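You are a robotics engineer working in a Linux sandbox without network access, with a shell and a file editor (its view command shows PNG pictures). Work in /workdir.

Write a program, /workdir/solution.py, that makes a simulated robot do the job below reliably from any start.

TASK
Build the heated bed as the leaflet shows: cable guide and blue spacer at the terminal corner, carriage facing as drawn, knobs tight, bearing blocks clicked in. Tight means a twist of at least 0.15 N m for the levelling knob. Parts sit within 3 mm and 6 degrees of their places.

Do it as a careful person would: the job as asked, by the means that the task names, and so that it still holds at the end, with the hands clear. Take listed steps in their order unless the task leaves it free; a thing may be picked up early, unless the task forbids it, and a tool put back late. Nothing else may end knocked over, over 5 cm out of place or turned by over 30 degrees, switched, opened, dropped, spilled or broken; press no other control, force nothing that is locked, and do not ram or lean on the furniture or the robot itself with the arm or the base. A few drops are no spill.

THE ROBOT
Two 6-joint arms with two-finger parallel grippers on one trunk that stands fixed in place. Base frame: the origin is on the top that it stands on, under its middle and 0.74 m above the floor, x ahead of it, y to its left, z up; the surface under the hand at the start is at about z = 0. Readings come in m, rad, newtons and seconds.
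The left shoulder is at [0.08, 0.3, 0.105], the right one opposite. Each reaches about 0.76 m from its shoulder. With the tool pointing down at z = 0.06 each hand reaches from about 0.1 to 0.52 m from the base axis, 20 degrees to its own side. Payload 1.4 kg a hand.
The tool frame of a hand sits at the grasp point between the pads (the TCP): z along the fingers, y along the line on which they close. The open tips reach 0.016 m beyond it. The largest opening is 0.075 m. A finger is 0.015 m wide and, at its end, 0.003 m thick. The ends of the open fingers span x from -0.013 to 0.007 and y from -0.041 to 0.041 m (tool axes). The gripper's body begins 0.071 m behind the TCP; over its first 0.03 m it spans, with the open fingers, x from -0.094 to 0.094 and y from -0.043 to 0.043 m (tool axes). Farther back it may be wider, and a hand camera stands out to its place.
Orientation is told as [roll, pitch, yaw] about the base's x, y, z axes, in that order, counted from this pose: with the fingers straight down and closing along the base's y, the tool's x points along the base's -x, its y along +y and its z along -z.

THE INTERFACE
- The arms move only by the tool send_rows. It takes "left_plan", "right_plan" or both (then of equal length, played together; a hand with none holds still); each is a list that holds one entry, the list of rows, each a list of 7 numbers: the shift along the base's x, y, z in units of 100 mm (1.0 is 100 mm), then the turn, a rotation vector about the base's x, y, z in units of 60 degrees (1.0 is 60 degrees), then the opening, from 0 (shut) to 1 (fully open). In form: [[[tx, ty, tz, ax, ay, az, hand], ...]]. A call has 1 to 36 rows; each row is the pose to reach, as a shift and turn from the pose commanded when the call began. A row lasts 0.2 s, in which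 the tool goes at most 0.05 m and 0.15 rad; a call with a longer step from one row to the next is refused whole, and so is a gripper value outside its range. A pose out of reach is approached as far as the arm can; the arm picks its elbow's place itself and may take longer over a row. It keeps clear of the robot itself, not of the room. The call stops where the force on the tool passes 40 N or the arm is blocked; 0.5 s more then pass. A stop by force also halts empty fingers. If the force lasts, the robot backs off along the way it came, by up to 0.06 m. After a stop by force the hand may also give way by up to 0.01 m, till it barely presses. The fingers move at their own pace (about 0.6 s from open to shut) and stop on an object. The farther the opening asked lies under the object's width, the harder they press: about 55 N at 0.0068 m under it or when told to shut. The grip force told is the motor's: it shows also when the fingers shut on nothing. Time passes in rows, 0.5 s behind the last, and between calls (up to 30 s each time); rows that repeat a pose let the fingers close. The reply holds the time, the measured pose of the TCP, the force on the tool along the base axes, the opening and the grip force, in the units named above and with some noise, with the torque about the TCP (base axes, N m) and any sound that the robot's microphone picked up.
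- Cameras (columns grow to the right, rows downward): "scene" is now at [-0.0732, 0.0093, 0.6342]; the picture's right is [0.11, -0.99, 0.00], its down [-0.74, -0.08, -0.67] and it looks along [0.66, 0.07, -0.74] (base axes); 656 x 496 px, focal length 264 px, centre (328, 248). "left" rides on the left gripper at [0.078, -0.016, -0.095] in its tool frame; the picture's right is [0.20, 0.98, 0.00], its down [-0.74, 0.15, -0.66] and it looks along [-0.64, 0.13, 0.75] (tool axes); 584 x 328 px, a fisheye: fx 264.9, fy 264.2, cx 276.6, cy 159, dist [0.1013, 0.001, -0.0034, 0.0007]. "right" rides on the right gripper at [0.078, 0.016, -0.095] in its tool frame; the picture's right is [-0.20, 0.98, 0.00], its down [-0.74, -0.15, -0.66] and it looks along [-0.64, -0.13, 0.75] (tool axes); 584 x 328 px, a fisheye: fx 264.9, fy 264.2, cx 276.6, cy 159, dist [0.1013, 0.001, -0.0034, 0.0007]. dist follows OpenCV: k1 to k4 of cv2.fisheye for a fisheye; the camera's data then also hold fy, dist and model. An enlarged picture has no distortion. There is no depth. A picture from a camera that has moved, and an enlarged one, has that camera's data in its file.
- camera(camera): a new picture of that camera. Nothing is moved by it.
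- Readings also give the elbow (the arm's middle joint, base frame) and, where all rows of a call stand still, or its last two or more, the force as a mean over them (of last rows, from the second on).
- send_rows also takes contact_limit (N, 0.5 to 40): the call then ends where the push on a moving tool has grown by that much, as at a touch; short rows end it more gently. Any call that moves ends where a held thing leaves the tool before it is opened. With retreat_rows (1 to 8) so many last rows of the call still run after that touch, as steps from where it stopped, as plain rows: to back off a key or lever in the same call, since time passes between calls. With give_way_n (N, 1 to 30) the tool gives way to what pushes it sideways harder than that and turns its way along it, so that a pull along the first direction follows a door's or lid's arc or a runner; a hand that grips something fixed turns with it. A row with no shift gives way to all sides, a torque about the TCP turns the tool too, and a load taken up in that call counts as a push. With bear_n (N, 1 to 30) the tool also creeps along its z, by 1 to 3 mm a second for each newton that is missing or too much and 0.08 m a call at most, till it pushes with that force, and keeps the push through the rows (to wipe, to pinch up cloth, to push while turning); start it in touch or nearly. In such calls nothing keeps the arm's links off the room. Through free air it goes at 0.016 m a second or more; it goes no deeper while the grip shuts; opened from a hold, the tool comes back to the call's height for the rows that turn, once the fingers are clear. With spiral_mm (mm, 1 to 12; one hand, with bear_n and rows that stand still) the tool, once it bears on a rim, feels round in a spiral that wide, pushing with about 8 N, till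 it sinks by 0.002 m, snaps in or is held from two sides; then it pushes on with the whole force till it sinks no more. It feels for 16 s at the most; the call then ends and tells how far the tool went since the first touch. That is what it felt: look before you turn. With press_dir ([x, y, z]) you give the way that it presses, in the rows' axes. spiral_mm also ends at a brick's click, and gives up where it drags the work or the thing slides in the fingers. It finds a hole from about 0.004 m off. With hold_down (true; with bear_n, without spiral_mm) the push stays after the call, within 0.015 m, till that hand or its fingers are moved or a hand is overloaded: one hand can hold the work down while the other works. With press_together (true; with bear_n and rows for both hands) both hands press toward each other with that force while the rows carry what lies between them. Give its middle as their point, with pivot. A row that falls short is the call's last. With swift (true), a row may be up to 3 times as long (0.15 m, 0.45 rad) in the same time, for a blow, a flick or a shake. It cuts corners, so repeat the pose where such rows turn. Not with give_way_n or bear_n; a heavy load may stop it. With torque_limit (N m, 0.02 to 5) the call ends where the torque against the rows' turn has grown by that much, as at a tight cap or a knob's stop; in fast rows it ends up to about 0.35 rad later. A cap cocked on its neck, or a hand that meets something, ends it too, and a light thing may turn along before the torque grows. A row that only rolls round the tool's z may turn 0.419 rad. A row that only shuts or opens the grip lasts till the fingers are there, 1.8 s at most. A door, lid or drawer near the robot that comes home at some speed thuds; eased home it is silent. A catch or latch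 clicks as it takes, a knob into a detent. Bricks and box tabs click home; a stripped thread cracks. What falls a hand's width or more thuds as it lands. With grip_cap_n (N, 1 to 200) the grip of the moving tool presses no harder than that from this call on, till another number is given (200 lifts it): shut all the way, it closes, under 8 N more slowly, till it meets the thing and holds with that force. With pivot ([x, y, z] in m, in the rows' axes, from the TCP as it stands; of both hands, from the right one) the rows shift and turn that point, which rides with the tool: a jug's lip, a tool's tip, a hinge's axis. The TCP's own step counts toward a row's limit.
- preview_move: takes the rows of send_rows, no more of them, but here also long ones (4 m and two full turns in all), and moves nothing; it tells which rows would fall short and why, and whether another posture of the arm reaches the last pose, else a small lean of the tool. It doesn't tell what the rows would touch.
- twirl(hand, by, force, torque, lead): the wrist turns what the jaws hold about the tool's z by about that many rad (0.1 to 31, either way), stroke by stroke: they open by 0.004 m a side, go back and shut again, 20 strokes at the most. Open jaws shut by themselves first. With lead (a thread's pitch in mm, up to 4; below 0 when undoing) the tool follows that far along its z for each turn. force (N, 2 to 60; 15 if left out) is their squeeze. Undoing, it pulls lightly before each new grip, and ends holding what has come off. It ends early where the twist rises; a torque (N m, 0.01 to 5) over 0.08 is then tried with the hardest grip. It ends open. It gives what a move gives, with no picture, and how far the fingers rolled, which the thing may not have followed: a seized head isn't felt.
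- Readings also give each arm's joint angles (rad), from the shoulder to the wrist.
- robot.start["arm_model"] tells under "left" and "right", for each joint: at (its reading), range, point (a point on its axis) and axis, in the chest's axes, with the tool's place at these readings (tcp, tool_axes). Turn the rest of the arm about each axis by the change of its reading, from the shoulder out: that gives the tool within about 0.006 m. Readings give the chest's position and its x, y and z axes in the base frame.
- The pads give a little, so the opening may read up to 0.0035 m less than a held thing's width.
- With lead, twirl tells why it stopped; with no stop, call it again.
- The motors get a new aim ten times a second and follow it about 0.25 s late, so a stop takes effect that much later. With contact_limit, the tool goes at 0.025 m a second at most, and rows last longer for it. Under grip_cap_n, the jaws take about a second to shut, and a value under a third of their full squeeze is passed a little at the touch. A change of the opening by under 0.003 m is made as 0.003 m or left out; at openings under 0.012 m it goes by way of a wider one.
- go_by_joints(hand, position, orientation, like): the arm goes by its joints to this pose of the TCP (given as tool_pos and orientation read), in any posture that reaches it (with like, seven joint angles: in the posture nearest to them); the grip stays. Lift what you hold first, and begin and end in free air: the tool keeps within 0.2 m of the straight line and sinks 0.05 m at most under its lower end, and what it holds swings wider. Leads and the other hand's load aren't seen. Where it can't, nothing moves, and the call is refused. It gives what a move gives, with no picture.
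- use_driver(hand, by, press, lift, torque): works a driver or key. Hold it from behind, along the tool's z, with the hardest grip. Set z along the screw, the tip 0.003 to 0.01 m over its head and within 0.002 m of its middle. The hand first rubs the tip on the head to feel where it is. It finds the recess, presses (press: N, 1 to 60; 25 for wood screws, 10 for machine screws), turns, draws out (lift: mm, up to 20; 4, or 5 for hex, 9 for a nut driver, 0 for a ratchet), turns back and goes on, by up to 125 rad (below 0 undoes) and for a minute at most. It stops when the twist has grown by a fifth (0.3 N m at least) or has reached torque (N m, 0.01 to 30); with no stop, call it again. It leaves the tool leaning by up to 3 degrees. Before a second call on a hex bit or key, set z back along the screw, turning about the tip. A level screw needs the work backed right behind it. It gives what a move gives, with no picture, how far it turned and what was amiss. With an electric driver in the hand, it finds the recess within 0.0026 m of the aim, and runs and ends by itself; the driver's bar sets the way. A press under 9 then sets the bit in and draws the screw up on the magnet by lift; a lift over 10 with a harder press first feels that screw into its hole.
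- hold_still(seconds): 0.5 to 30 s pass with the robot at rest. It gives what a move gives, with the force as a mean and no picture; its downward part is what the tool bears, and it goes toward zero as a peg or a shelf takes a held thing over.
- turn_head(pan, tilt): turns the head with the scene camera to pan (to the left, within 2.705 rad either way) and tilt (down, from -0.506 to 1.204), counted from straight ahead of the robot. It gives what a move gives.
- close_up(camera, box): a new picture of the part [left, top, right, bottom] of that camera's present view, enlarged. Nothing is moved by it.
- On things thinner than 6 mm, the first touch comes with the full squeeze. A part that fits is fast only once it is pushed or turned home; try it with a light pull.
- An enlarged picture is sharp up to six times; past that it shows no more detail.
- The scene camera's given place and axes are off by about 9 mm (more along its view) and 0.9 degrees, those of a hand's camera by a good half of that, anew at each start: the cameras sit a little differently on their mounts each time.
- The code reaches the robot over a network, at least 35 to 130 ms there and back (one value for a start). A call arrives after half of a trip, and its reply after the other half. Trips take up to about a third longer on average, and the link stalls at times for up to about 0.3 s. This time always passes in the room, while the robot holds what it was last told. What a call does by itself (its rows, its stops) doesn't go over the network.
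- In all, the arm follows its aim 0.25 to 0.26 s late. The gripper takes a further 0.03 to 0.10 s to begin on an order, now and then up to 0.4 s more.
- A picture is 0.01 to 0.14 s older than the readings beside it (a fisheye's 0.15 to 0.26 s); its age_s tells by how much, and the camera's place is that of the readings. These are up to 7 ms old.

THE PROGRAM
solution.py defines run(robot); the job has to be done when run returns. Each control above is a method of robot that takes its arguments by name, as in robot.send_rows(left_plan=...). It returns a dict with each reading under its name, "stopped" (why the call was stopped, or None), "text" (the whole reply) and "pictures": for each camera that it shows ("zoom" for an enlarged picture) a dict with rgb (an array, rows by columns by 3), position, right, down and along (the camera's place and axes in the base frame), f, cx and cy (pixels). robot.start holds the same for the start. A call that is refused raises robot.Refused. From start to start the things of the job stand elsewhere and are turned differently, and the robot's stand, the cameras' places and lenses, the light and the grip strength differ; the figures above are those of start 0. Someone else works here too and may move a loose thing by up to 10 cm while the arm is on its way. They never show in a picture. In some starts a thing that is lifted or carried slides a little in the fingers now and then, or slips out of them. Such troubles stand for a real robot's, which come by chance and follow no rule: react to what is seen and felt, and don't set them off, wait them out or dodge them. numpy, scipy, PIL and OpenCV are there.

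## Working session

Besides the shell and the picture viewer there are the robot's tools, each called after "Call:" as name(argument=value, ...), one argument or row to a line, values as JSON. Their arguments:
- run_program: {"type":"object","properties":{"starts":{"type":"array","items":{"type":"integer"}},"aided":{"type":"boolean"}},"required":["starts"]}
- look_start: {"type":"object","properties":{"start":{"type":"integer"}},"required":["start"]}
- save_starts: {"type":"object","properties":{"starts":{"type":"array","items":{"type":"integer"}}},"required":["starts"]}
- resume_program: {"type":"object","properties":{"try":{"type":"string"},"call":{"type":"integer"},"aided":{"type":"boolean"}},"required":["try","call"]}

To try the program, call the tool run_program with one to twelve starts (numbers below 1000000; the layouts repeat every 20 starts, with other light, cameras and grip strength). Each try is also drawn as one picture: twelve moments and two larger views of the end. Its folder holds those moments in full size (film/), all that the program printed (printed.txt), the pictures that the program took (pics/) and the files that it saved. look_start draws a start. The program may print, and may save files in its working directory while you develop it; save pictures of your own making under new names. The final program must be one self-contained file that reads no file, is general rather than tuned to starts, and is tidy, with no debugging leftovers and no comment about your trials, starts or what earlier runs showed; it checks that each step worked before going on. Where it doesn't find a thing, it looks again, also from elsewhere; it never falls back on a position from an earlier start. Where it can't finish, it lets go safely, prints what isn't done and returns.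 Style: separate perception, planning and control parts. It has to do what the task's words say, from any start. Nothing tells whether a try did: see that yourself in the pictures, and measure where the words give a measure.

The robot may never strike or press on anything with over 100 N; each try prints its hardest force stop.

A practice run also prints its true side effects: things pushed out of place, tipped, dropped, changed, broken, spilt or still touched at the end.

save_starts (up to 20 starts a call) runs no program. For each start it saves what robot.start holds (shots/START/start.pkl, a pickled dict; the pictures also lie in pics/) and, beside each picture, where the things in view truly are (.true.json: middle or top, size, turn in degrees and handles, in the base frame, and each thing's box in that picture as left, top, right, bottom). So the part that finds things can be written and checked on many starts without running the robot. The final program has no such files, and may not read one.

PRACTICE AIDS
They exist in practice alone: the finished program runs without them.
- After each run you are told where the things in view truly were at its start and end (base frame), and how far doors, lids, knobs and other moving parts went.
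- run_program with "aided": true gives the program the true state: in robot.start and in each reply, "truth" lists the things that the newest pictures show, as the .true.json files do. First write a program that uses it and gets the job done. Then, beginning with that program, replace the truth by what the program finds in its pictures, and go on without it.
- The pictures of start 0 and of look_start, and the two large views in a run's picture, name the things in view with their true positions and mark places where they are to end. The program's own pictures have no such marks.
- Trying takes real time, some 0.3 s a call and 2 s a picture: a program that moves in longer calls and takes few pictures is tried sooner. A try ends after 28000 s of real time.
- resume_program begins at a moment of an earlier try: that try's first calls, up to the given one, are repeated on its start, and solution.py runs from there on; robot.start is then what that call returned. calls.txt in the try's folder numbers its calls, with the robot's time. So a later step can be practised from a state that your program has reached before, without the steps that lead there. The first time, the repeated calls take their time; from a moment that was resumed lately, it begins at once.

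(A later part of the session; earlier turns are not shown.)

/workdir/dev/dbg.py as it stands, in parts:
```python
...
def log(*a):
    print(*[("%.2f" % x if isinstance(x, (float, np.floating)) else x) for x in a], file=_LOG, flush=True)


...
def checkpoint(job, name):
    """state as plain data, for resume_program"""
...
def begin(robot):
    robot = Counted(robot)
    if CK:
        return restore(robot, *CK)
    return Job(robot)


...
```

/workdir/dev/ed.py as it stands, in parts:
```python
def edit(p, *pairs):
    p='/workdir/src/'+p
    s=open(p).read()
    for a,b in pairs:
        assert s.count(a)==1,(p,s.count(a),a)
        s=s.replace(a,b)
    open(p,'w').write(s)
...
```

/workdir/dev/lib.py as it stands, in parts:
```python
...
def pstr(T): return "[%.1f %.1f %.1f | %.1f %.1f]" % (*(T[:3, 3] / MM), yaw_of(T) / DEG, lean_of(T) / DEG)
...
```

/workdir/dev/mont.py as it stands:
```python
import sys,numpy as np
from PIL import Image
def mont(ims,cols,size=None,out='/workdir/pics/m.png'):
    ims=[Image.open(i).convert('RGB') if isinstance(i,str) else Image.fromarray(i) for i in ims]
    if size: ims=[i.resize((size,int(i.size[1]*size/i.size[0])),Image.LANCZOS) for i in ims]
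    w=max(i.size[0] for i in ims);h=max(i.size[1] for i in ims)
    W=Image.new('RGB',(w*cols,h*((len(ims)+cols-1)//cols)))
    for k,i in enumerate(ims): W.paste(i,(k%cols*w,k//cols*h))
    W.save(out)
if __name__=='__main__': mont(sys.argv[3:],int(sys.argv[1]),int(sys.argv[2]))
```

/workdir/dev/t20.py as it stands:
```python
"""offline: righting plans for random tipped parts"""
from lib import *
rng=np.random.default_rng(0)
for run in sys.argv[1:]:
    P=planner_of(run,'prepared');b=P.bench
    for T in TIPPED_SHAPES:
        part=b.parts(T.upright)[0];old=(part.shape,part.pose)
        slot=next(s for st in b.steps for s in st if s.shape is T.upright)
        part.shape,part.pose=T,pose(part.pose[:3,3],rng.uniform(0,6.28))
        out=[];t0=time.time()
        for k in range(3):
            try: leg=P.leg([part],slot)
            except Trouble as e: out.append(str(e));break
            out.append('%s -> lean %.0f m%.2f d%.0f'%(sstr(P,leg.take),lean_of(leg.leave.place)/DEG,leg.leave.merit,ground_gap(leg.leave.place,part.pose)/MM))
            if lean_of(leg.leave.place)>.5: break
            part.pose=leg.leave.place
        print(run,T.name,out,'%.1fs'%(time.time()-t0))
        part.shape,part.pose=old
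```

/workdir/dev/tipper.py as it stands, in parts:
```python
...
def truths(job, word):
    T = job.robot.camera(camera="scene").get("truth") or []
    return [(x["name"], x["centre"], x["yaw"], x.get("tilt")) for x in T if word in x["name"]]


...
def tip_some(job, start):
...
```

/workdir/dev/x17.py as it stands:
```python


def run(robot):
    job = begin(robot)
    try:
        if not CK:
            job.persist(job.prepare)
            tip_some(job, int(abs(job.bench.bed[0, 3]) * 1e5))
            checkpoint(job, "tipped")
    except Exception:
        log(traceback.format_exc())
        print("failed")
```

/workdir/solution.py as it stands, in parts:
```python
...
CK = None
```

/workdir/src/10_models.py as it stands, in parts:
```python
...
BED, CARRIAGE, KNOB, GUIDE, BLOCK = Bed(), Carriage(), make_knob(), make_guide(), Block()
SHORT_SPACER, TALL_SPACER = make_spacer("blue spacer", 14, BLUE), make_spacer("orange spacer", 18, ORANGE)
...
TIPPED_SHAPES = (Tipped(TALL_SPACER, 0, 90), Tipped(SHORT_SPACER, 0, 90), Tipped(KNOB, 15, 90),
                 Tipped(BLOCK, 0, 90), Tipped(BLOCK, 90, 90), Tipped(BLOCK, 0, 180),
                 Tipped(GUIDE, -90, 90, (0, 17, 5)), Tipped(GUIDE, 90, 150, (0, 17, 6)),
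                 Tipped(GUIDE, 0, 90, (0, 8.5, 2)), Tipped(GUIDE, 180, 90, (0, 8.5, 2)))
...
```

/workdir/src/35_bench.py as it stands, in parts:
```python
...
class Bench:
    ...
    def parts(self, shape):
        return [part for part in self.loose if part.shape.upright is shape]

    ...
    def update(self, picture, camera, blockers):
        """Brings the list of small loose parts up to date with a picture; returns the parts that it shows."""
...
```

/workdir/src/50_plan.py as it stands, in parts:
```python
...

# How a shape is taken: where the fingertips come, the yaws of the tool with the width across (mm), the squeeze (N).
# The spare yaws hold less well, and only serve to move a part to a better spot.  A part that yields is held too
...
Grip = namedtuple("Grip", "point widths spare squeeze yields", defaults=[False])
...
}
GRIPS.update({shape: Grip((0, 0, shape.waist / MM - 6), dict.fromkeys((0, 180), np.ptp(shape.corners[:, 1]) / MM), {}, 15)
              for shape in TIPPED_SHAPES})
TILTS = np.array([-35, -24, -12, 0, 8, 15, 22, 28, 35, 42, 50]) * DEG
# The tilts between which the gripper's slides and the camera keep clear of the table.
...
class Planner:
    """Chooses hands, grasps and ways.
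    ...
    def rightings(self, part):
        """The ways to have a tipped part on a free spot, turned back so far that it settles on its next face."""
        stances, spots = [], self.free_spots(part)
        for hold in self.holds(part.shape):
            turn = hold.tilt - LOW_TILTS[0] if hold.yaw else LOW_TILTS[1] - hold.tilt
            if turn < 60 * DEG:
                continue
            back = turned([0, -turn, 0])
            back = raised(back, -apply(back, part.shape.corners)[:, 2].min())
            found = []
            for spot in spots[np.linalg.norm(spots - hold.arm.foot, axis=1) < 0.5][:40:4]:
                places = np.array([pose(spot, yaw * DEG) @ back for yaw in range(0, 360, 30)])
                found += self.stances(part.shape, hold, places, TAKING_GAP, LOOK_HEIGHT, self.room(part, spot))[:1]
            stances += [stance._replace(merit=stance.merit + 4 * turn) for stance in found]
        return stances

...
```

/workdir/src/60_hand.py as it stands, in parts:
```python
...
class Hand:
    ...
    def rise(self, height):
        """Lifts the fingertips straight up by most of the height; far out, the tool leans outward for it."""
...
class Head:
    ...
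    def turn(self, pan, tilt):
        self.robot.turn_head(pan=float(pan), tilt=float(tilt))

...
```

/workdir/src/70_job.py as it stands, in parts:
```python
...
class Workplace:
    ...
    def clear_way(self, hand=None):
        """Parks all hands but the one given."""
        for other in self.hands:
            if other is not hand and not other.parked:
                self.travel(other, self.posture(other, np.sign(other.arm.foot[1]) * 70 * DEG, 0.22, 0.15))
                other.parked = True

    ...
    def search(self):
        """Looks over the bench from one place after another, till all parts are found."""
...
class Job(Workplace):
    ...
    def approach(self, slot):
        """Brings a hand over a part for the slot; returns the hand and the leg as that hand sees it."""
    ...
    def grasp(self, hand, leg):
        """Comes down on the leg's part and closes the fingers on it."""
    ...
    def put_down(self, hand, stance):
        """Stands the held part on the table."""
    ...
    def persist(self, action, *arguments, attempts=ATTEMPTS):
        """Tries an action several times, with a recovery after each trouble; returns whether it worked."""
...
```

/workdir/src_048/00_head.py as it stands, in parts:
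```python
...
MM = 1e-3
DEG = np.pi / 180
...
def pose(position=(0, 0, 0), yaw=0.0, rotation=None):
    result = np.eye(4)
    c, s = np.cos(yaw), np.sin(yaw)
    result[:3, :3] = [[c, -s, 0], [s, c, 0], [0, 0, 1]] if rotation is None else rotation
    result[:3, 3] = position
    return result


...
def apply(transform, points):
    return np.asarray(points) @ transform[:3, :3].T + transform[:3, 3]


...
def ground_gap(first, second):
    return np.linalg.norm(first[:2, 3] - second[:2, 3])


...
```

```bash
cd /workdir/dev; python3 - <<'EOF'
from ed import *
edit('50_plan.py',
('''stance.merit + 4 * turn)''','''stance.merit + 4 * (turn - 80 * DEG))'''),
('''GRIPS.update({shape: Grip((0, 0, shape.waist / MM - 6), dict.fromkeys((0, 180), np.ptp(shape.corners[:, 1]) / MM), {}, 15)
              for shape in TIPPED_SHAPES})
''','''GRIPS.update({shape: Grip((0, 0, shape.waist / MM - 6), spans(shape, (0, 180)),
                          spans(shape, [yaw for yaw in range(-165, 180, 15) if yaw]), 15) for shape in TIPPED_SHAPES})
'''),
('''# How a shape is taken:''','''def spans(shape, yaws):
    """The openings (mm) in which a shape fits between fingers centred on its origin, at each of the yaws."""
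    return {yaw: 2 * abs(apply(pose(yaw=-yaw * DEG), shape.corners)[:, 1]).max() / MM for yaw in yaws}


# How a shape is taken:'''))
EOF
python3 t20.py 048_start140 | grep "t[345]"; python3 build.py dev/tipper.py dev/x17.py
```

```text
048_start140 t0 orange spacer ['R y180 t42 m0.04 -> lean 77 m-0.27 d129'] 3.1s
048_start140 t1 blue spacer ['L y180 t42 m0.00 -> lean 77 m-0.54 d32'] 3.1s
048_start140 t2 knob ['R y0 t15 m0.85 -> lean 0 m0.78 d310', 'L y180 t50 m-0.10 -> lean 85 m-0.08 d251'] 18.3s
048_start140 t3 bearing block ['R y0 t35 m0.15 -> lean 0 m-0.19 d225', 'R y0 t-35 m-0.68 -> lean 80 m-0.20 d0'] 15.8s
048_start140 t4 bearing block ['R y60 t42 m-1.35 -> lean 0 m-1.55 d151', 'R y180 t42 m-0.09 -> lean 77 m-0.38 d0'] 13.9s
048_start140 t5 bearing block ['R y0 t35 m-0.30 -> lean 0 m-0.22 d225', 'R y0 t-35 m-0.54 -> lean 80 m-0.20 d0'] 15.4s
048_start140 t6 cable guide ['R y180 t42 m0.14 -> lean 77 m-0.93 d42'] 2.9s
048_start140 t7 cable guide ['R y180 t35 m0.20 -> lean 70 m-0.62 d12'] 2.6s
048_start140 t8 cable guide ['R y180 t42 m0.05 -> lean 77 m-1.66 d42'] 2.8s
2548 lines
```

Call:
run_program(
  starts=[140,142,143,146],
  aided=true,
)

```text
start 140: the program ran to its end; ended at 301 s after 278 calls; force stops 0; side effects: none; picture: runs/050_start140/film.png
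truly, at the start (base frame, m): heated bed middle [0.337, 0.079, 0.017], turned -98.0 degrees; cable guide middle [0.261, -0.076, 0.009], turned -102.0 degrees; short spacer middle [0.184, -0.162, 0.007], turned -26.0 degrees; tall spacer middle [0.236, -0.205, 0.009], turned 34.0 degrees; tall spacer middle [0.212, -0.121, 0.009], turned -67.0 degrees; tall spacer middle [0.301, -0.198, 0.009], turned 10.0 degrees; bed carriage middle [0.301, 0.373, 0.014], turned 91.0 degrees; levelling knob middle [0.306, -0.289, 0.007], turned -72.0 degrees; levelling knob middle [0.456, -0.113, 0.007], turned -100.0 degrees; levelling knob middle [0.389, -0.098, 0.007], turned -151.0 degrees; levelling knob middle [0.384, -0.204, 0.007], turned 29.0 degrees; bearing block middle [0.496, -0.182, 0.013], turned 165.0 degrees; bearing block middle [0.563, -0.173, 0.013], turned 79.0 degrees; bearing block middle [0.61, -0.293, 0.013], turned 43.0 degrees; leaflet middle [0.619, 0.09, 0.133], turned -90.0 degrees
truly, at the end (base frame, m): heated bed middle [0.337, 0.079, 0.017], turned -98.0 degrees; cable guide middle [0.249, -0.067, 0.018], turned 74.0 degrees; short spacer middle [0.189, -0.172, 0.008], turned -1.0 degrees; tall spacer middle [0.236, -0.205, 0.009], turned 34.0 degrees; tall spacer middle [0.212, -0.121, 0.009], turned -67.0 degrees; tall spacer middle [0.257, -0.247, 0.008], turned 151.0 degrees; bed carriage middle [0.301, 0.373, 0.014], turned 91.0 degrees; levelling knob middle [0.306, -0.289, 0.007], turned -72.0 degrees; levelling knob middle [0.302, -0.164, 0.02], turned -103.0 degrees; levelling knob middle [0.389, -0.098, 0.007], turned -151.0 degrees; levelling knob middle [0.384, -0.204, 0.007], turned 29.0 degrees; bearing block middle [0.496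, -0.182, 0.013], turned 165.0 degrees; bearing block middle [0.408, -0.3, 0.016], turned -16.0 degrees; bearing block middle [0.453, -0.357, 0.011], turned -50.0 degrees; filament guide middle [0.235, -0.802, 0.045], turned -90.0 degrees; spool roller middle [0.235, -0.854, 0.02], turned 0.0 degrees

start 142: the program ran to its end; ended at 293 s after 287 calls; force stops 0; side effects: none; picture: runs/050_start142/film.png
truly, at the start (base frame, m): heated bed middle [0.296, 0.192, 0.017], turned -99.0 degrees; cable guide middle [0.162, -0.014, 0.009], turned 137.0 degrees; short spacer middle [0.116, -0.11, 0.007], turned -58.0 degrees; tall spacer middle [0.205, -0.108, 0.009], turned 39.0 degrees; tall spacer middle [0.224, -0.069, 0.009], turned 105.0 degrees; tall spacer middle [0.17, -0.067, 0.009], turned 162.0 degrees; bed carriage middle [0.261, 0.529, 0.014], turned 138.0 degrees; levelling knob middle [0.296, -0.262, 0.007], turned -8.0 degrees; levelling knob middle [0.275, 0.02, 0.007], turned -179.0 degrees; levelling knob middle [0.376, -0.134, 0.007], turned -96.0 degrees; levelling knob middle [0.347, -0.072, 0.007], turned -102.0 degrees; bearing block middle [0.368, 0.01, 0.013], turned 39.0 degrees; bearing block middle [0.546, -0.092, 0.013], turned -94.0 degrees; bearing block middle [0.474, -0.121, 0.013], turned 95.0 degrees; leaflet middle [0.578, 0.179, 0.133], turned -86.0 degrees
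truly, at the end (base frame, m): heated bed middle [0.296, 0.192, 0.017], turned -99.0 degrees; cable guide middle [0.169, -0.006, 0.009], turned 137.0 degrees; short spacer middle [0.138, -0.201, 0.007], turned -62.0 degrees; tall spacer middle [0.205, -0.108, 0.009], turned 39.0 degrees; tall spacer middle [0.239, -0.035, 0.008], turned 14.0 degrees; tall spacer middle [0.17, -0.067, 0.009], turned 162.0 degrees; bed carriage middle [0.261, 0.529, 0.014], turned 138.0 degrees; levelling knob middle [0.296, -0.262, 0.007], turned -8.0 degrees; levelling knob middle [0.275, 0.02, 0.007], turned -179.0 degrees; levelling knob middle [0.372, -0.26, 0.02], turned -103.0 degrees; levelling knob middle [0.347, -0.072, 0.007], turned -102.0 degrees; bearing block middle [0.368, 0.01, 0.013], turned 39.0 degrees; bearing block middle [0.43, -0.047, 0.011], turned 153.0 degrees; bearing block middle [0.433, -0.139, 0.016], turned -155.0 degrees; filament guide middle [0.235, -0.752, 0.045], turned -90.0 degrees; spool roller middle [0.235, -0.804, 0.02], turned 0.0 degrees

start 143: the program ran to its end; ended at 251 s after 231 calls; force stops 0; side effects: none; picture: runs/050_start143/film.png
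truly, at the start (base frame, m): heated bed middle [0.28, 0.037, 0.017], turned -107.0 degrees; cable guide middle [0.238, -0.213, 0.009], turned 117.0 degrees; short spacer middle [0.243, -0.335, 0.007], turned -148.0 degrees; tall spacer middle [0.151, -0.205, 0.009], turned 132.0 degrees; tall spacer middle [0.333, -0.155, 0.009], turned -63.0 degrees; tall spacer middle [0.144, -0.162, 0.009], turned 30.0 degrees; bed carriage middle [0.267, 0.334, 0.014], turned 72.0 degrees; levelling knob middle [0.251, -0.452, 0.007], turned -79.0 degrees; levelling knob middle [0.326, -0.235, 0.007], turned 4.0 degrees; levelling knob middle [0.39, -0.24, 0.007], turned 38.0 degrees; levelling knob middle [0.312, -0.326, 0.007], turned -102.0 degrees; bearing block middle [0.462, -0.207, 0.013], turned -112.0 degrees; bearing block middle [0.486, -0.319, 0.013], turned -14.0 degrees; bearing block middle [0.555, -0.288, 0.013], turned 76.0 degrees; leaflet middle [0.591, 0.066, 0.133], turned -89.0 degrees
truly, at the end (base frame, m): heated bed middle [0.28, 0.037, 0.017], turned -107.0 degrees; cable guide middle [0.212, -0.251, 0.005], turned -108.0 degrees; short spacer middle [0.224, -0.365, 0.008], turned -179.0 degrees; tall spacer middle [0.151, -0.205, 0.009], turned 132.0 degrees; tall spacer middle [0.277, -0.195, 0.009], turned -68.0 degrees; tall spacer middle [0.144, -0.162, 0.009], turned 30.0 degrees; bed carriage middle [0.267, 0.334, 0.014], turned 72.0 degrees; levelling knob middle [0.251, -0.452, 0.007], turned -79.0 degrees; levelling knob middle [0.326, -0.235, 0.007], turned 4.0 degrees; levelling knob middle [0.394, -0.204, 0.02], turned -63.0 degrees; levelling knob middle [0.312, -0.326, 0.007], turned -102.0 degrees; bearing block middle [0.462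, -0.207, 0.013], turned -112.0 degrees; bearing block middle [0.446, -0.386, 0.016], turned 14.0 degrees; bearing block middle [0.415, -0.302, 0.011], turned 13.0 degrees; filament guide middle [0.235, -0.902, 0.045], turned -90.0 degrees

start 146: the program ran to its end; ended at 231 s after 199 calls; force stops 0; side effects: none; picture: runs/050_start146/film.png
truly, at the start (base frame, m): heated bed middle [0.351, 0.022, 0.017], turned -6.0 degrees; cable guide middle [0.263, -0.214, 0.009], turned -114.0 degrees; short spacer middle [0.34, -0.367, 0.007], turned -54.0 degrees; tall spacer middle [0.053, -0.157, 0.009], turned -105.0 degrees; tall spacer middle [0.184, -0.093, 0.009], turned -92.0 degrees; tall spacer middle [0.345, -0.21, 0.009], turned -91.0 degrees; bed carriage middle [0.242, 0.346, 0.014], turned -98.0 degrees; levelling knob middle [0.386, -0.43, 0.007], turned -94.0 degrees; levelling knob middle [0.38, -0.146, 0.007], turned -79.0 degrees; levelling knob middle [0.271, -0.141, 0.007], turned -76.0 degrees; levelling knob middle [0.474, -0.3, 0.007], turned -66.0 degrees; bearing block middle [0.441, -0.165, 0.013], turned -110.0 degrees; bearing block middle [0.445, -0.217, 0.013], turned -22.0 degrees; bearing block middle [0.479, -0.367, 0.013], turned -74.0 degrees; leaflet middle [0.603, -0.003, 0.133], turned -92.0 degrees
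truly, at the end (base frame, m): heated bed middle [0.351, 0.022, 0.017], turned -6.0 degrees; cable guide middle [0.254, -0.212, 0.009], turned -114.0 degrees; short spacer middle [0.34, -0.367, 0.007], turned -54.0 degrees; tall spacer middle [0.053, -0.157, 0.009], turned -105.0 degrees; tall spacer middle [0.184, -0.093, 0.009], turned -92.0 degrees; tall spacer middle [0.341, -0.226, 0.008], turned 162.0 degrees; bed carriage middle [0.242, 0.346, 0.014], turned -98.0 degrees; levelling knob middle [0.386, -0.43, 0.007], turned -94.0 degrees; levelling knob middle [0.38, -0.146, 0.007], turned -79.0 degrees; levelling knob middle [0.271, -0.141, 0.007], turned -76.0 degrees; levelling knob middle [0.219, -0.299, 0.02], turned 144.0 degrees; bearing block middle [0.339, -0.277, 0.016], turned 38.0 degrees; bearing block middle [0.445, -0.217, 0.013], turned -22.0 degrees; bearing block middle [0.479, -0.367, 0.013], turned -74.0 degrees; filament guide middle [0.235, -0.902, 0.045], turned -90.0 degrees
```

```bash
cd /workdir; for s in 140 142 143 146; do echo == $s; grep "TIP\|TRUTH\|CHECK" runs/050_start$s/log.txt | cut -c1-400; done; python3 dev/mont.py 2 650 runs/050_start14[0236]/d*alltipped.jpg
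```

```text
== 140
TIPPED cable guide 90 -1
TIPPED blue spacer 0 1
TIPPED orange spacer 0 -1
TIPPED bearing block 0 1
TIPPED bearing block 90 -1
TIPPED knob 0 1
TRUTH [('cable guide', [0.249, -0.067, 0.018], 74.0, 90), ('short spacer', [0.189, -0.172, 0.008], -1.0, 90), ('tall spacer', [0.257, -0.247, 0.008], 151.0, 90), ('levelling knob', [0.302, -0.164, 0.02], -103.0, 90), ('bearing block', [0.408, -0.3, 0.016], -16.0, 90), ('bearing block', [0.453, -0.357, 0.011], -50.0, 90)]
CHECKPOINT tipped calls 278 time 299.80 real 282
== 142
TIP FAILED cable guide the fingers did not close on the cable guide
TIP FAILED blue spacer no clear way for the hand
TIPPED orange spacer 0 -1
TIPPED bearing block 0 1
TIPPED bearing block 90 -1
TIPPED knob 0 1
TRUTH [('tall spacer', [0.239, -0.035, 0.008], 14.0, 90), ('levelling knob', [0.372, -0.26, 0.02], -103.0, 90), ('bearing block', [0.43, -0.047, 0.011], 153.0, 90), ('bearing block', [0.433, -0.139, 0.016], -155.0, 90)]
CHECKPOINT tipped calls 287 time 291.00 real 295
== 143
TIPPED cable guide 90 1
TIPPED blue spacer 0 1
TIP FAILED orange spacer the orange spacer is not seen where it was
TIPPED bearing block 0 1
TIPPED bearing block 90 -1
TIPPED knob 0 1
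TRUTH [('cable guide', [0.212, -0.251, 0.005], -108.0, 149), ('short spacer', [0.224, -0.365, 0.008], -179.0, 90), ('levelling knob', [0.394, -0.204, 0.02], -63.0, 90), ('bearing block', [0.446, -0.386, 0.016], 14.0, 90), ('bearing block', [0.415, -0.302, 0.011], 13.0, 90)]
CHECKPOINT tipped calls 231 time 249.70 real 246
== 146
TIP FAILED cable guide the fingers did not close on the cable guide
TIP FAILED blue spacer the blue spacer is not seen where it was
TIPPED orange spacer 0 -1
TIP FAILED t4 bearing block the t4 bearing block is not seen where it was
TIPPED bearing block 90 -1
TIPPED knob 0 1
TRUTH [('tall spacer', [0.341, -0.226, 0.008], 162.0, 90), ('levelling knob', [0.219, -0.299, 0.02], 144.0, 90), ('bearing block', [0.339, -0.277, 0.016], 38.0, 90)]
CHECKPOINT tipped calls 199 time 229.30 real 220
```

View /workdir/pics/m.png

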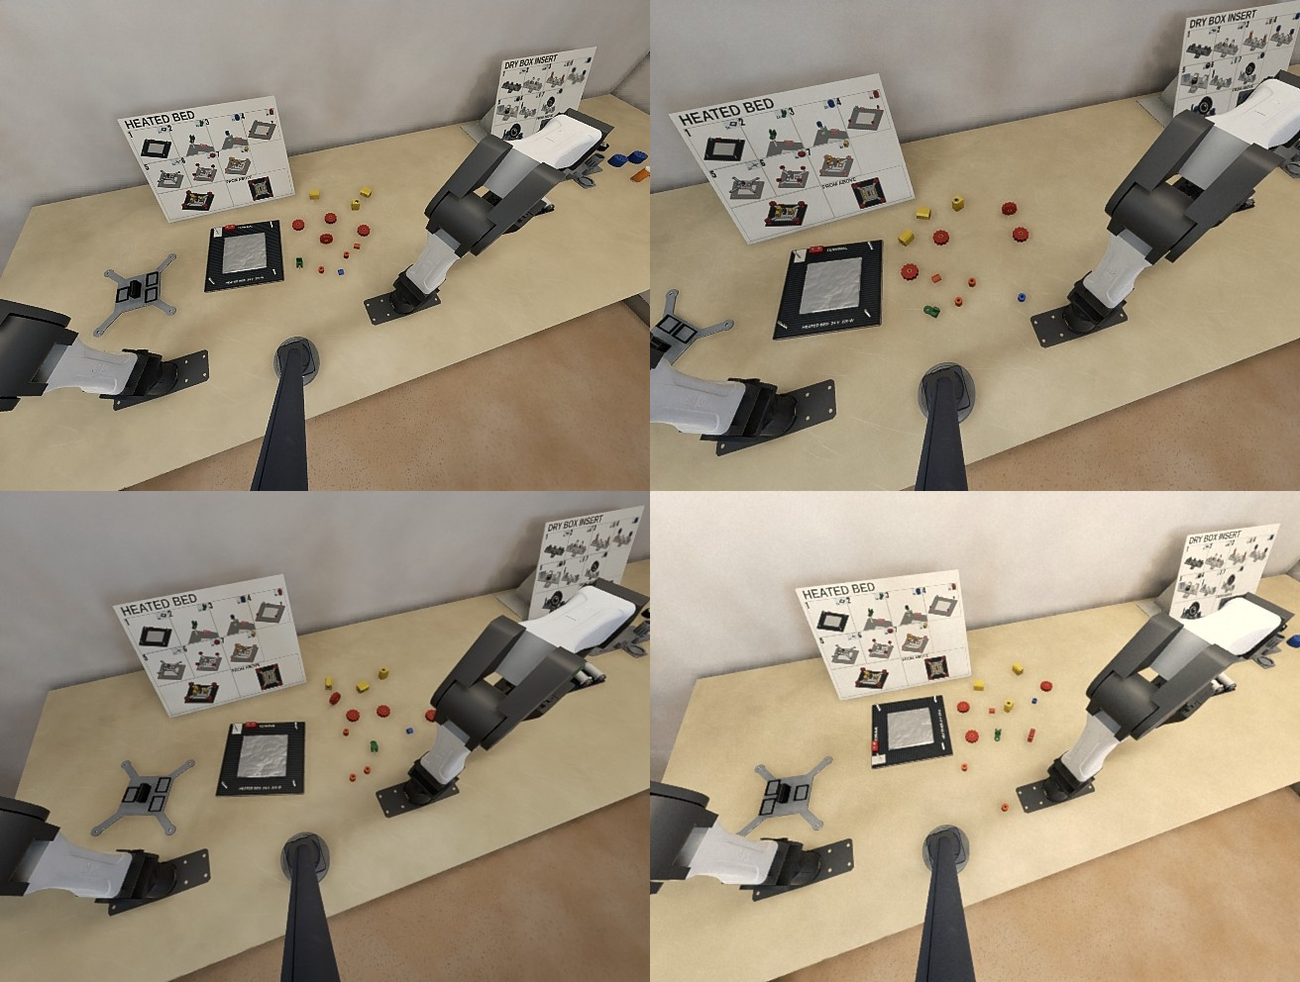

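```bash
cd /workdir; grep -B22 "TIP FAILED t4" runs/050_start146/log.txt | cut -c1-260; grep -B8 "TIP FAILED blue" runs/050_start146/log.txt | cut -c1-260;  grep -B8 "TIP FAILED blue" runs/050_start142/log.txt | cut -c1-220
```

```text
   .89 t114.8 r n21 lag[-0.   0.1  0.1  0.3 -0.7  1.3] at[ 356.8 -218.3   43.4] y-108.4 F[ 3.2 -2.4  1.8] w14.7/4 Tz0.06   
   .90 t115.8 r n2 lag[ 0.2 -0.   0.2  0.1 -0.6  1.2] at[ 354.7 -218.6   29.4] y-108.6 F[-0.8 -0.5  2.6] w14.7/4 Tz0.02   
   .91 t116.8 r n1 lag[ 0.5  0.3  0.1  0.1 -0.8  1. ] at[ 353.9 -218.    24.9] y-108.8 F[ 0.5 -0.9 -0.1] w14.7/5 Tz0.05   
   .92 t117.6 r n1 lag[ 0.5  0.4  0.2 -0.3 -1.   0.6] at[ 353.5 -217.4   21.1] y-108.5 F[-1.   0.4  2.1] w14.7/5 Tz-0.04   
   .93 t118.4 r n1 lag[ 0.3 -0.1 -0.3  0.5  0.1  1. ] at[ 354.  -217.5   21.5] y-108.4 F[-1.7  0.8 -0.8] w14.7/4 Tz0.04   
   .94 t119.4 r n1 lag[ 0.3  0.  -0.4  0.6  0.1  0.9] at[ 353.4 -217.3   21.5] y-108.4 F[-1.6  0.7 -1.1] w28.6/0 Tz-0.01   
   .95 t120.4 r n2 lag[ 0.1 -0.9 -1.   1.5  0.1  0.8] at[ 352.9 -216.2   64.9] y-108.2 F[ 0.4 -1.  -2.5] w28.6/0 Tz0.04   
  parts d029 [('kn', '[392.8 -129.1 0.0 | 15.0 0.0]'), ('kn', '[285.1 -125.1 0.0 | 15.0 0.0]'), ('kn', '[487.3 -282.3 0.0 | 0.0 0.0]'), ('be', '[452.8 -148.5 0.0 | 75.0 0.0]'), ('be', '[458.2 -198.9 0.0 | 165.0 0.0]'), ('be', '[486.1 -348.7 0.0 | 45.0 0.0]'), 
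TIPPED orange spacer 0 -1
leg bearing block 1 right 0 8.00 [501.0 -368.8 -0.0 | 120.0 0.0] relay [410.0 -250.0 0.0 | 90.0 0.0] 0.79 0.66
   .98 t127.3 r n9 lag[ 0.3  0.6 -0.7  1.1  0.1  0.2] at[ 499.8 -367.8   83.7] y-60.1 F[-10.    1.5  -3.5] w45.8/0 Tz-0.01   
   .99 t128.3 r n2 lag[-0.1 -1.1  0.6 -0.5 -0.6  0.4] at[ 500.  -365.7   67.9] y-59.9 F[ 4.6 -0.5  1.4] w45.8/0 Tz-0.04   
  parts d030 [('kn', '[489.0 -281.7 0.0 | 0.0 0.0]'), ('kn', '[401.1 -413.7 0.0 | 0.0 0.0]'), ('be', '[494.3 -349.0 0.0 | 105.0 0.0]')]
  fit bearing block ['d031'] [501.0 -368.8 -0.0 | 120.0 0.0] -> [501.0 -368.8 -0.0 | 120.0 0.0] 0.00 0 [4. 4. 2.]
  fit bearing block ['d032'] [501.0 -368.8 -0.0 | 150.0 0.0] -> [501.0 -368.8 -0.0 | 150.0 0.0] 0.00 0 [4. 4. 2.]
  fit bearing block ['d033'] [501.0 -368.8 -0.0 | 180.0 0.0] -> [501.0 -368.8 -0.0 | 180.0 0.0] 0.00 0 [4. 4. 2.]
  fit bearing block ['d034'] [501.0 -368.8 -0.0 | -150.0 0.0] -> [501.0 -368.8 -0.0 | -150.0 0.0] 0.00 0 [4. 4. 2.]
  fit bearing block ['d035'] [501.0 -368.8 -0.0 | -120.0 0.0] -> [501.0 -368.8 -0.0 | -120.0 0.0] 0.00 0 [4. 4. 2.]
  fit bearing block ['d036'] [501.0 -368.8 -0.0 | -90.0 0.0] -> [501.0 -368.8 -0.0 | -90.0 0.0] 0.00 0 [4. 4. 2.]
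  fit t3 bearing block ['d037'] [494.5 -350.2 0.0 | -75.0 0.0] -> [494.5 -350.2 -0.0 | -75.0 0.0] 0.00 0 [4. 4. 2.]
  fit t4 bearing block ['d038'] [492.2 -344.9 -0.0 | 165.0 0.0] -> [492.2 -347.2 1.2 | 163.5 0.1] 0.17 20 [0.17 0.21 0.28]
  fit t5 bearing block ['d039'] [493.5 -347.0 -0.0 | 105.0 0.0] -> [493.5 -347.0 -0.0 | 105.0 0.0] 0.00 0 [4. 4. 2.]
TIP FAILED t4 bearing block the t4 bearing block is not seen where it was
   .64 t80.8 l n2 lag[-0.1 -1.3 -0.3  0.4 -0.1 -0. ] at[ 284.1 -192.9   74.2] y-113.1 F[-2.6  4.  -2.7] w18.1/0 Tz0.02   
  parts d023 [('kn', '[283.7 -130.0 0.0 | 0.0 0.0]'), ('kn', '[408.1 -442.9 0.0 | 15.0 0.0]'), ('be', '[501.0 -368.8 -0.0 | 120.0 0.0]'), ('ca', '[258.8 -198.0 -0.0 | -120.0 0.0]'), ('or', '[361.1 -199.3 -0.0 | 0.0 0.0]'), ('bl', '[357.6 -372.7 0.0 | 0.0 0.0]'
      preview [217.1 -137.8 12.7 | 56.6 135.0] every row is in reach
leg blue spacer right 0 -35.00 [357.6 -372.7 0.0 | 0.0 0.0] relay [360.0 -400.0 7.8 | -41.5 80.0] -0.76 -0.05
   .68 t89.4 l n33 lag[-0.6 -0.2  0.5  0.5  0.2  0. ] at[136.1 507.2 153. ] y70.1 F[-0.7  1.4  1.2] w18.1/0 Tz-0.07   
   .69 t93.7 r n18 lag[ 0.6  0.9 -1.7  1.8  0.8  0.8] at[ 362.5 -365.1   70.9] y60.5 F[-3.8 -1.1 -0.7] w29.9/0 Tz-0.09   
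   .70 t94.8 r n2 lag[ 0.6  0.6 -0.1  0.2  0.8  1.3] at[ 363.8 -364.4   59.4] y60.1 F[ 0.8 -0.9  0.6] w29.9/0 Tz0.03   
  parts d024 [('kn', '[400.5 -413.1 0.0 | 0.0 0.0]'), ('ca', '[276.8 -203.1 0.0 | 15.0 0.0]')]
TIP FAILED blue spacer the blue spacer is not seen where it was
  fit t1 blue spacer ['d029'] [114.1 -109.9 0.0 | 30.0 0.0] -> [114.5 -109.8 2.3 | 27.4 0.4] 0.40 57 [0.04 0.04 0.36]
      preview [117.9 -114.0 12.0 | 135.0 145.0] every row is in reach
   .88 t92.2 r n2 lag[-0.1  0.3  0.3 -0.7 -0.6 -0. ] at[ 120.  -116.9   33.8] y-44.9 F[0.6 0.  0.9] w30.0/0 Tz0.04   
   .89 t93.0 r n1 lag[-0.1  0.5  0.5 -0.9 -0.6 -0. ] at[ 120.6 -116.7   26.5] y-44.9 F[-0.5  1.3  1.7] w30.0/0 Tz-0.01   
   .90 t93.8 r n1 lag[-0.   0.4  0.5 -1.  -0.6  0. ] at[ 121.1 -116.6   19.5] y-44.9 F[0.7 0.7 2.5] w30.0/0 Tz-0.03   
  fit blue spacer ['d030'] [114.0 -110.0 -2.0 | -45.0 0.0] -> [114.6 -109.9 -2.6 | -45.0 1.7] 0.90 192 [0.03 0.02 0.09]
   .93 t96.0 r n1 lag[ 0.1  0.4  0.2 -0.7 -0.5  0. ] at[ 120.6 -117.3   18.5] y-45.0 F[-0.8  0.3  2.2] w14.6/3 Tz-0.03 {'grip_cap_n': 4}  
   .94 t96.8 r n1 lag[ 0.  -0.8 -0.5  0.4 -0.5  0.4] at[ 120.8 -117.2   36. ] y-44.7 F[-0.5  1.2 -2. ] w14.6/3 Tz0.02   
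TIP FAILED blue spacer no clear way for the hand
```

```bash
cd /workdir/dev; cat > x18.py <<'EOF'


def right_one(job, shape, at):
    b, P = job.bench, job.planner
    slot = next(s for step in b.steps for s in step if s.shape is shape)
    state = dict(at=pose(at))

    def attempt():
        for _ in range(6):
            job.search()
            near = min(b.parts(shape), key=lambda p: ground_gap(p.pose, state["at"]))
            P.leg = lambda parts, slot: Planner.leg(P, [near], slot)
            hand, leg = job.approach(slot)
            if leg.part.shape is shape:
                log("UPRIGHT", shape.name, pstr(leg.part.pose))
                return
            job.grasp(hand, leg)
            b.loose.remove(leg.part)
            hand.rise(18 * MM)
            job.put_down(hand, leg.leave)
            state["at"] = b.loose[-1].pose
    job.persist(attempt, attempts=5)
    P.__dict__.pop("leg", None)


def run(robot):
    job = begin(robot)
    try:
        if not CK:
            job.persist(job.prepare)
            tip_some(job, int(abs(job.bench.bed[0, 3]) * 1e5))
            checkpoint(job, "tipped")
        job.head.turn(-0.3, 1.0)
        names = {"cable guide": GUIDE, "short spacer": SHORT_SPACER, "tall spacer": TALL_SPACER, "levelling knob": KNOB, "bearing block": BLOCK}
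        for name, at, yaw, tilt in truths(job, ""):
            if name in names and tilt and tilt > 20:
                log("RIGHTING", name, at, yaw, tilt)
                right_one(job, names[name], at)
        job.clear_way()
        job.head.turn(-0.3, 1.0)
        log("TRUTH", [t for t in truths(job, "") if t[3] and t[3] > 5])
        checkpoint(job, "righted")
    except Exception:
        log(traceback.format_exc())
        print("failed")
EOF
python3 build.py dev/tipper.py dev/x18.py runs/050_start140/ck_tipped.pkl
```

```text
resume at call 278 of runs/050_start140
2582 lines
```

Call:
resume_program(
  try="050_start140",
  call=278,
  aided=true,
)

```text
start 140: the program ran to its end; ended at 771 s after 365 calls; force stops 0; side effects: none; picture: runs/051_start140/film.png
truly, at the start (base frame, m): heated bed middle [0.337, 0.079, 0.017], turned -98.0 degrees; cable guide middle [0.261, -0.076, 0.009], turned -102.0 degrees; short spacer middle [0.184, -0.162, 0.007], turned -26.0 degrees; tall spacer middle [0.236, -0.205, 0.009], turned 34.0 degrees; tall spacer middle [0.212, -0.121, 0.009], turned -67.0 degrees; tall spacer middle [0.301, -0.198, 0.009], turned 10.0 degrees; bed carriage middle [0.301, 0.373, 0.014], turned 91.0 degrees; levelling knob middle [0.306, -0.289, 0.007], turned -72.0 degrees; levelling knob middle [0.456, -0.113, 0.007], turned -100.0 degrees; levelling knob middle [0.389, -0.098, 0.007], turned -151.0 degrees; levelling knob middle [0.384, -0.204, 0.007], turned 29.0 degrees; bearing block middle [0.496, -0.182, 0.013], turned 165.0 degrees; bearing block middle [0.563, -0.173, 0.013], turned 79.0 degrees; bearing block middle [0.61, -0.293, 0.013], turned 43.0 degrees; leaflet middle [0.619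, 0.09, 0.133], turned -90.0 degrees
truly, at the end (base frame, m): heated bed middle [0.337, 0.079, 0.017], turned -98.0 degrees; cable guide middle [0.249, -0.06, 0.009], turned -120.0 degrees; short spacer middle [0.184, -0.248, 0.007], turned 107.0 degrees; tall spacer middle [0.236, -0.205, 0.009], turned 34.0 degrees; tall spacer middle [0.212, -0.121, 0.009], turned -67.0 degrees; tall spacer middle [0.206, -0.32, 0.009], turned 25.0 degrees; bed carriage middle [0.301, 0.373, 0.014], turned 91.0 degrees; levelling knob middle [0.306, -0.289, 0.007], turned -72.0 degrees; levelling knob middle [0.302, -0.164, 0.02], turned -103.0 degrees; levelling knob middle [0.389, -0.098, 0.007], turned -151.0 degrees; levelling knob middle [0.384, -0.204, 0.007], turned 29.0 degrees; bearing block middle [0.496, -0.182, 0.013], turned 165.0 degrees; bearing block middle [0.28, -0.372, 0.013], turned 150.0 degrees; bearing block middle [0.373, -0.365, 0.013], turned -1.0 degrees; filament guide middle [0.235, -0.802, 0.045], turned -90.0 degrees; spool roller middle [0.235, -0.854, 0.02], turned 0.0 degrees
trouble: the t6 cable guide is not seen where it was
trouble: the t2 knob is not seen where it was
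trouble: the t2 knob is not seen where it was
trouble: the t2 knob is not seen where it was
trouble: the t2 knob is not seen where it was
trouble: the t2 knob is not seen where it was
```

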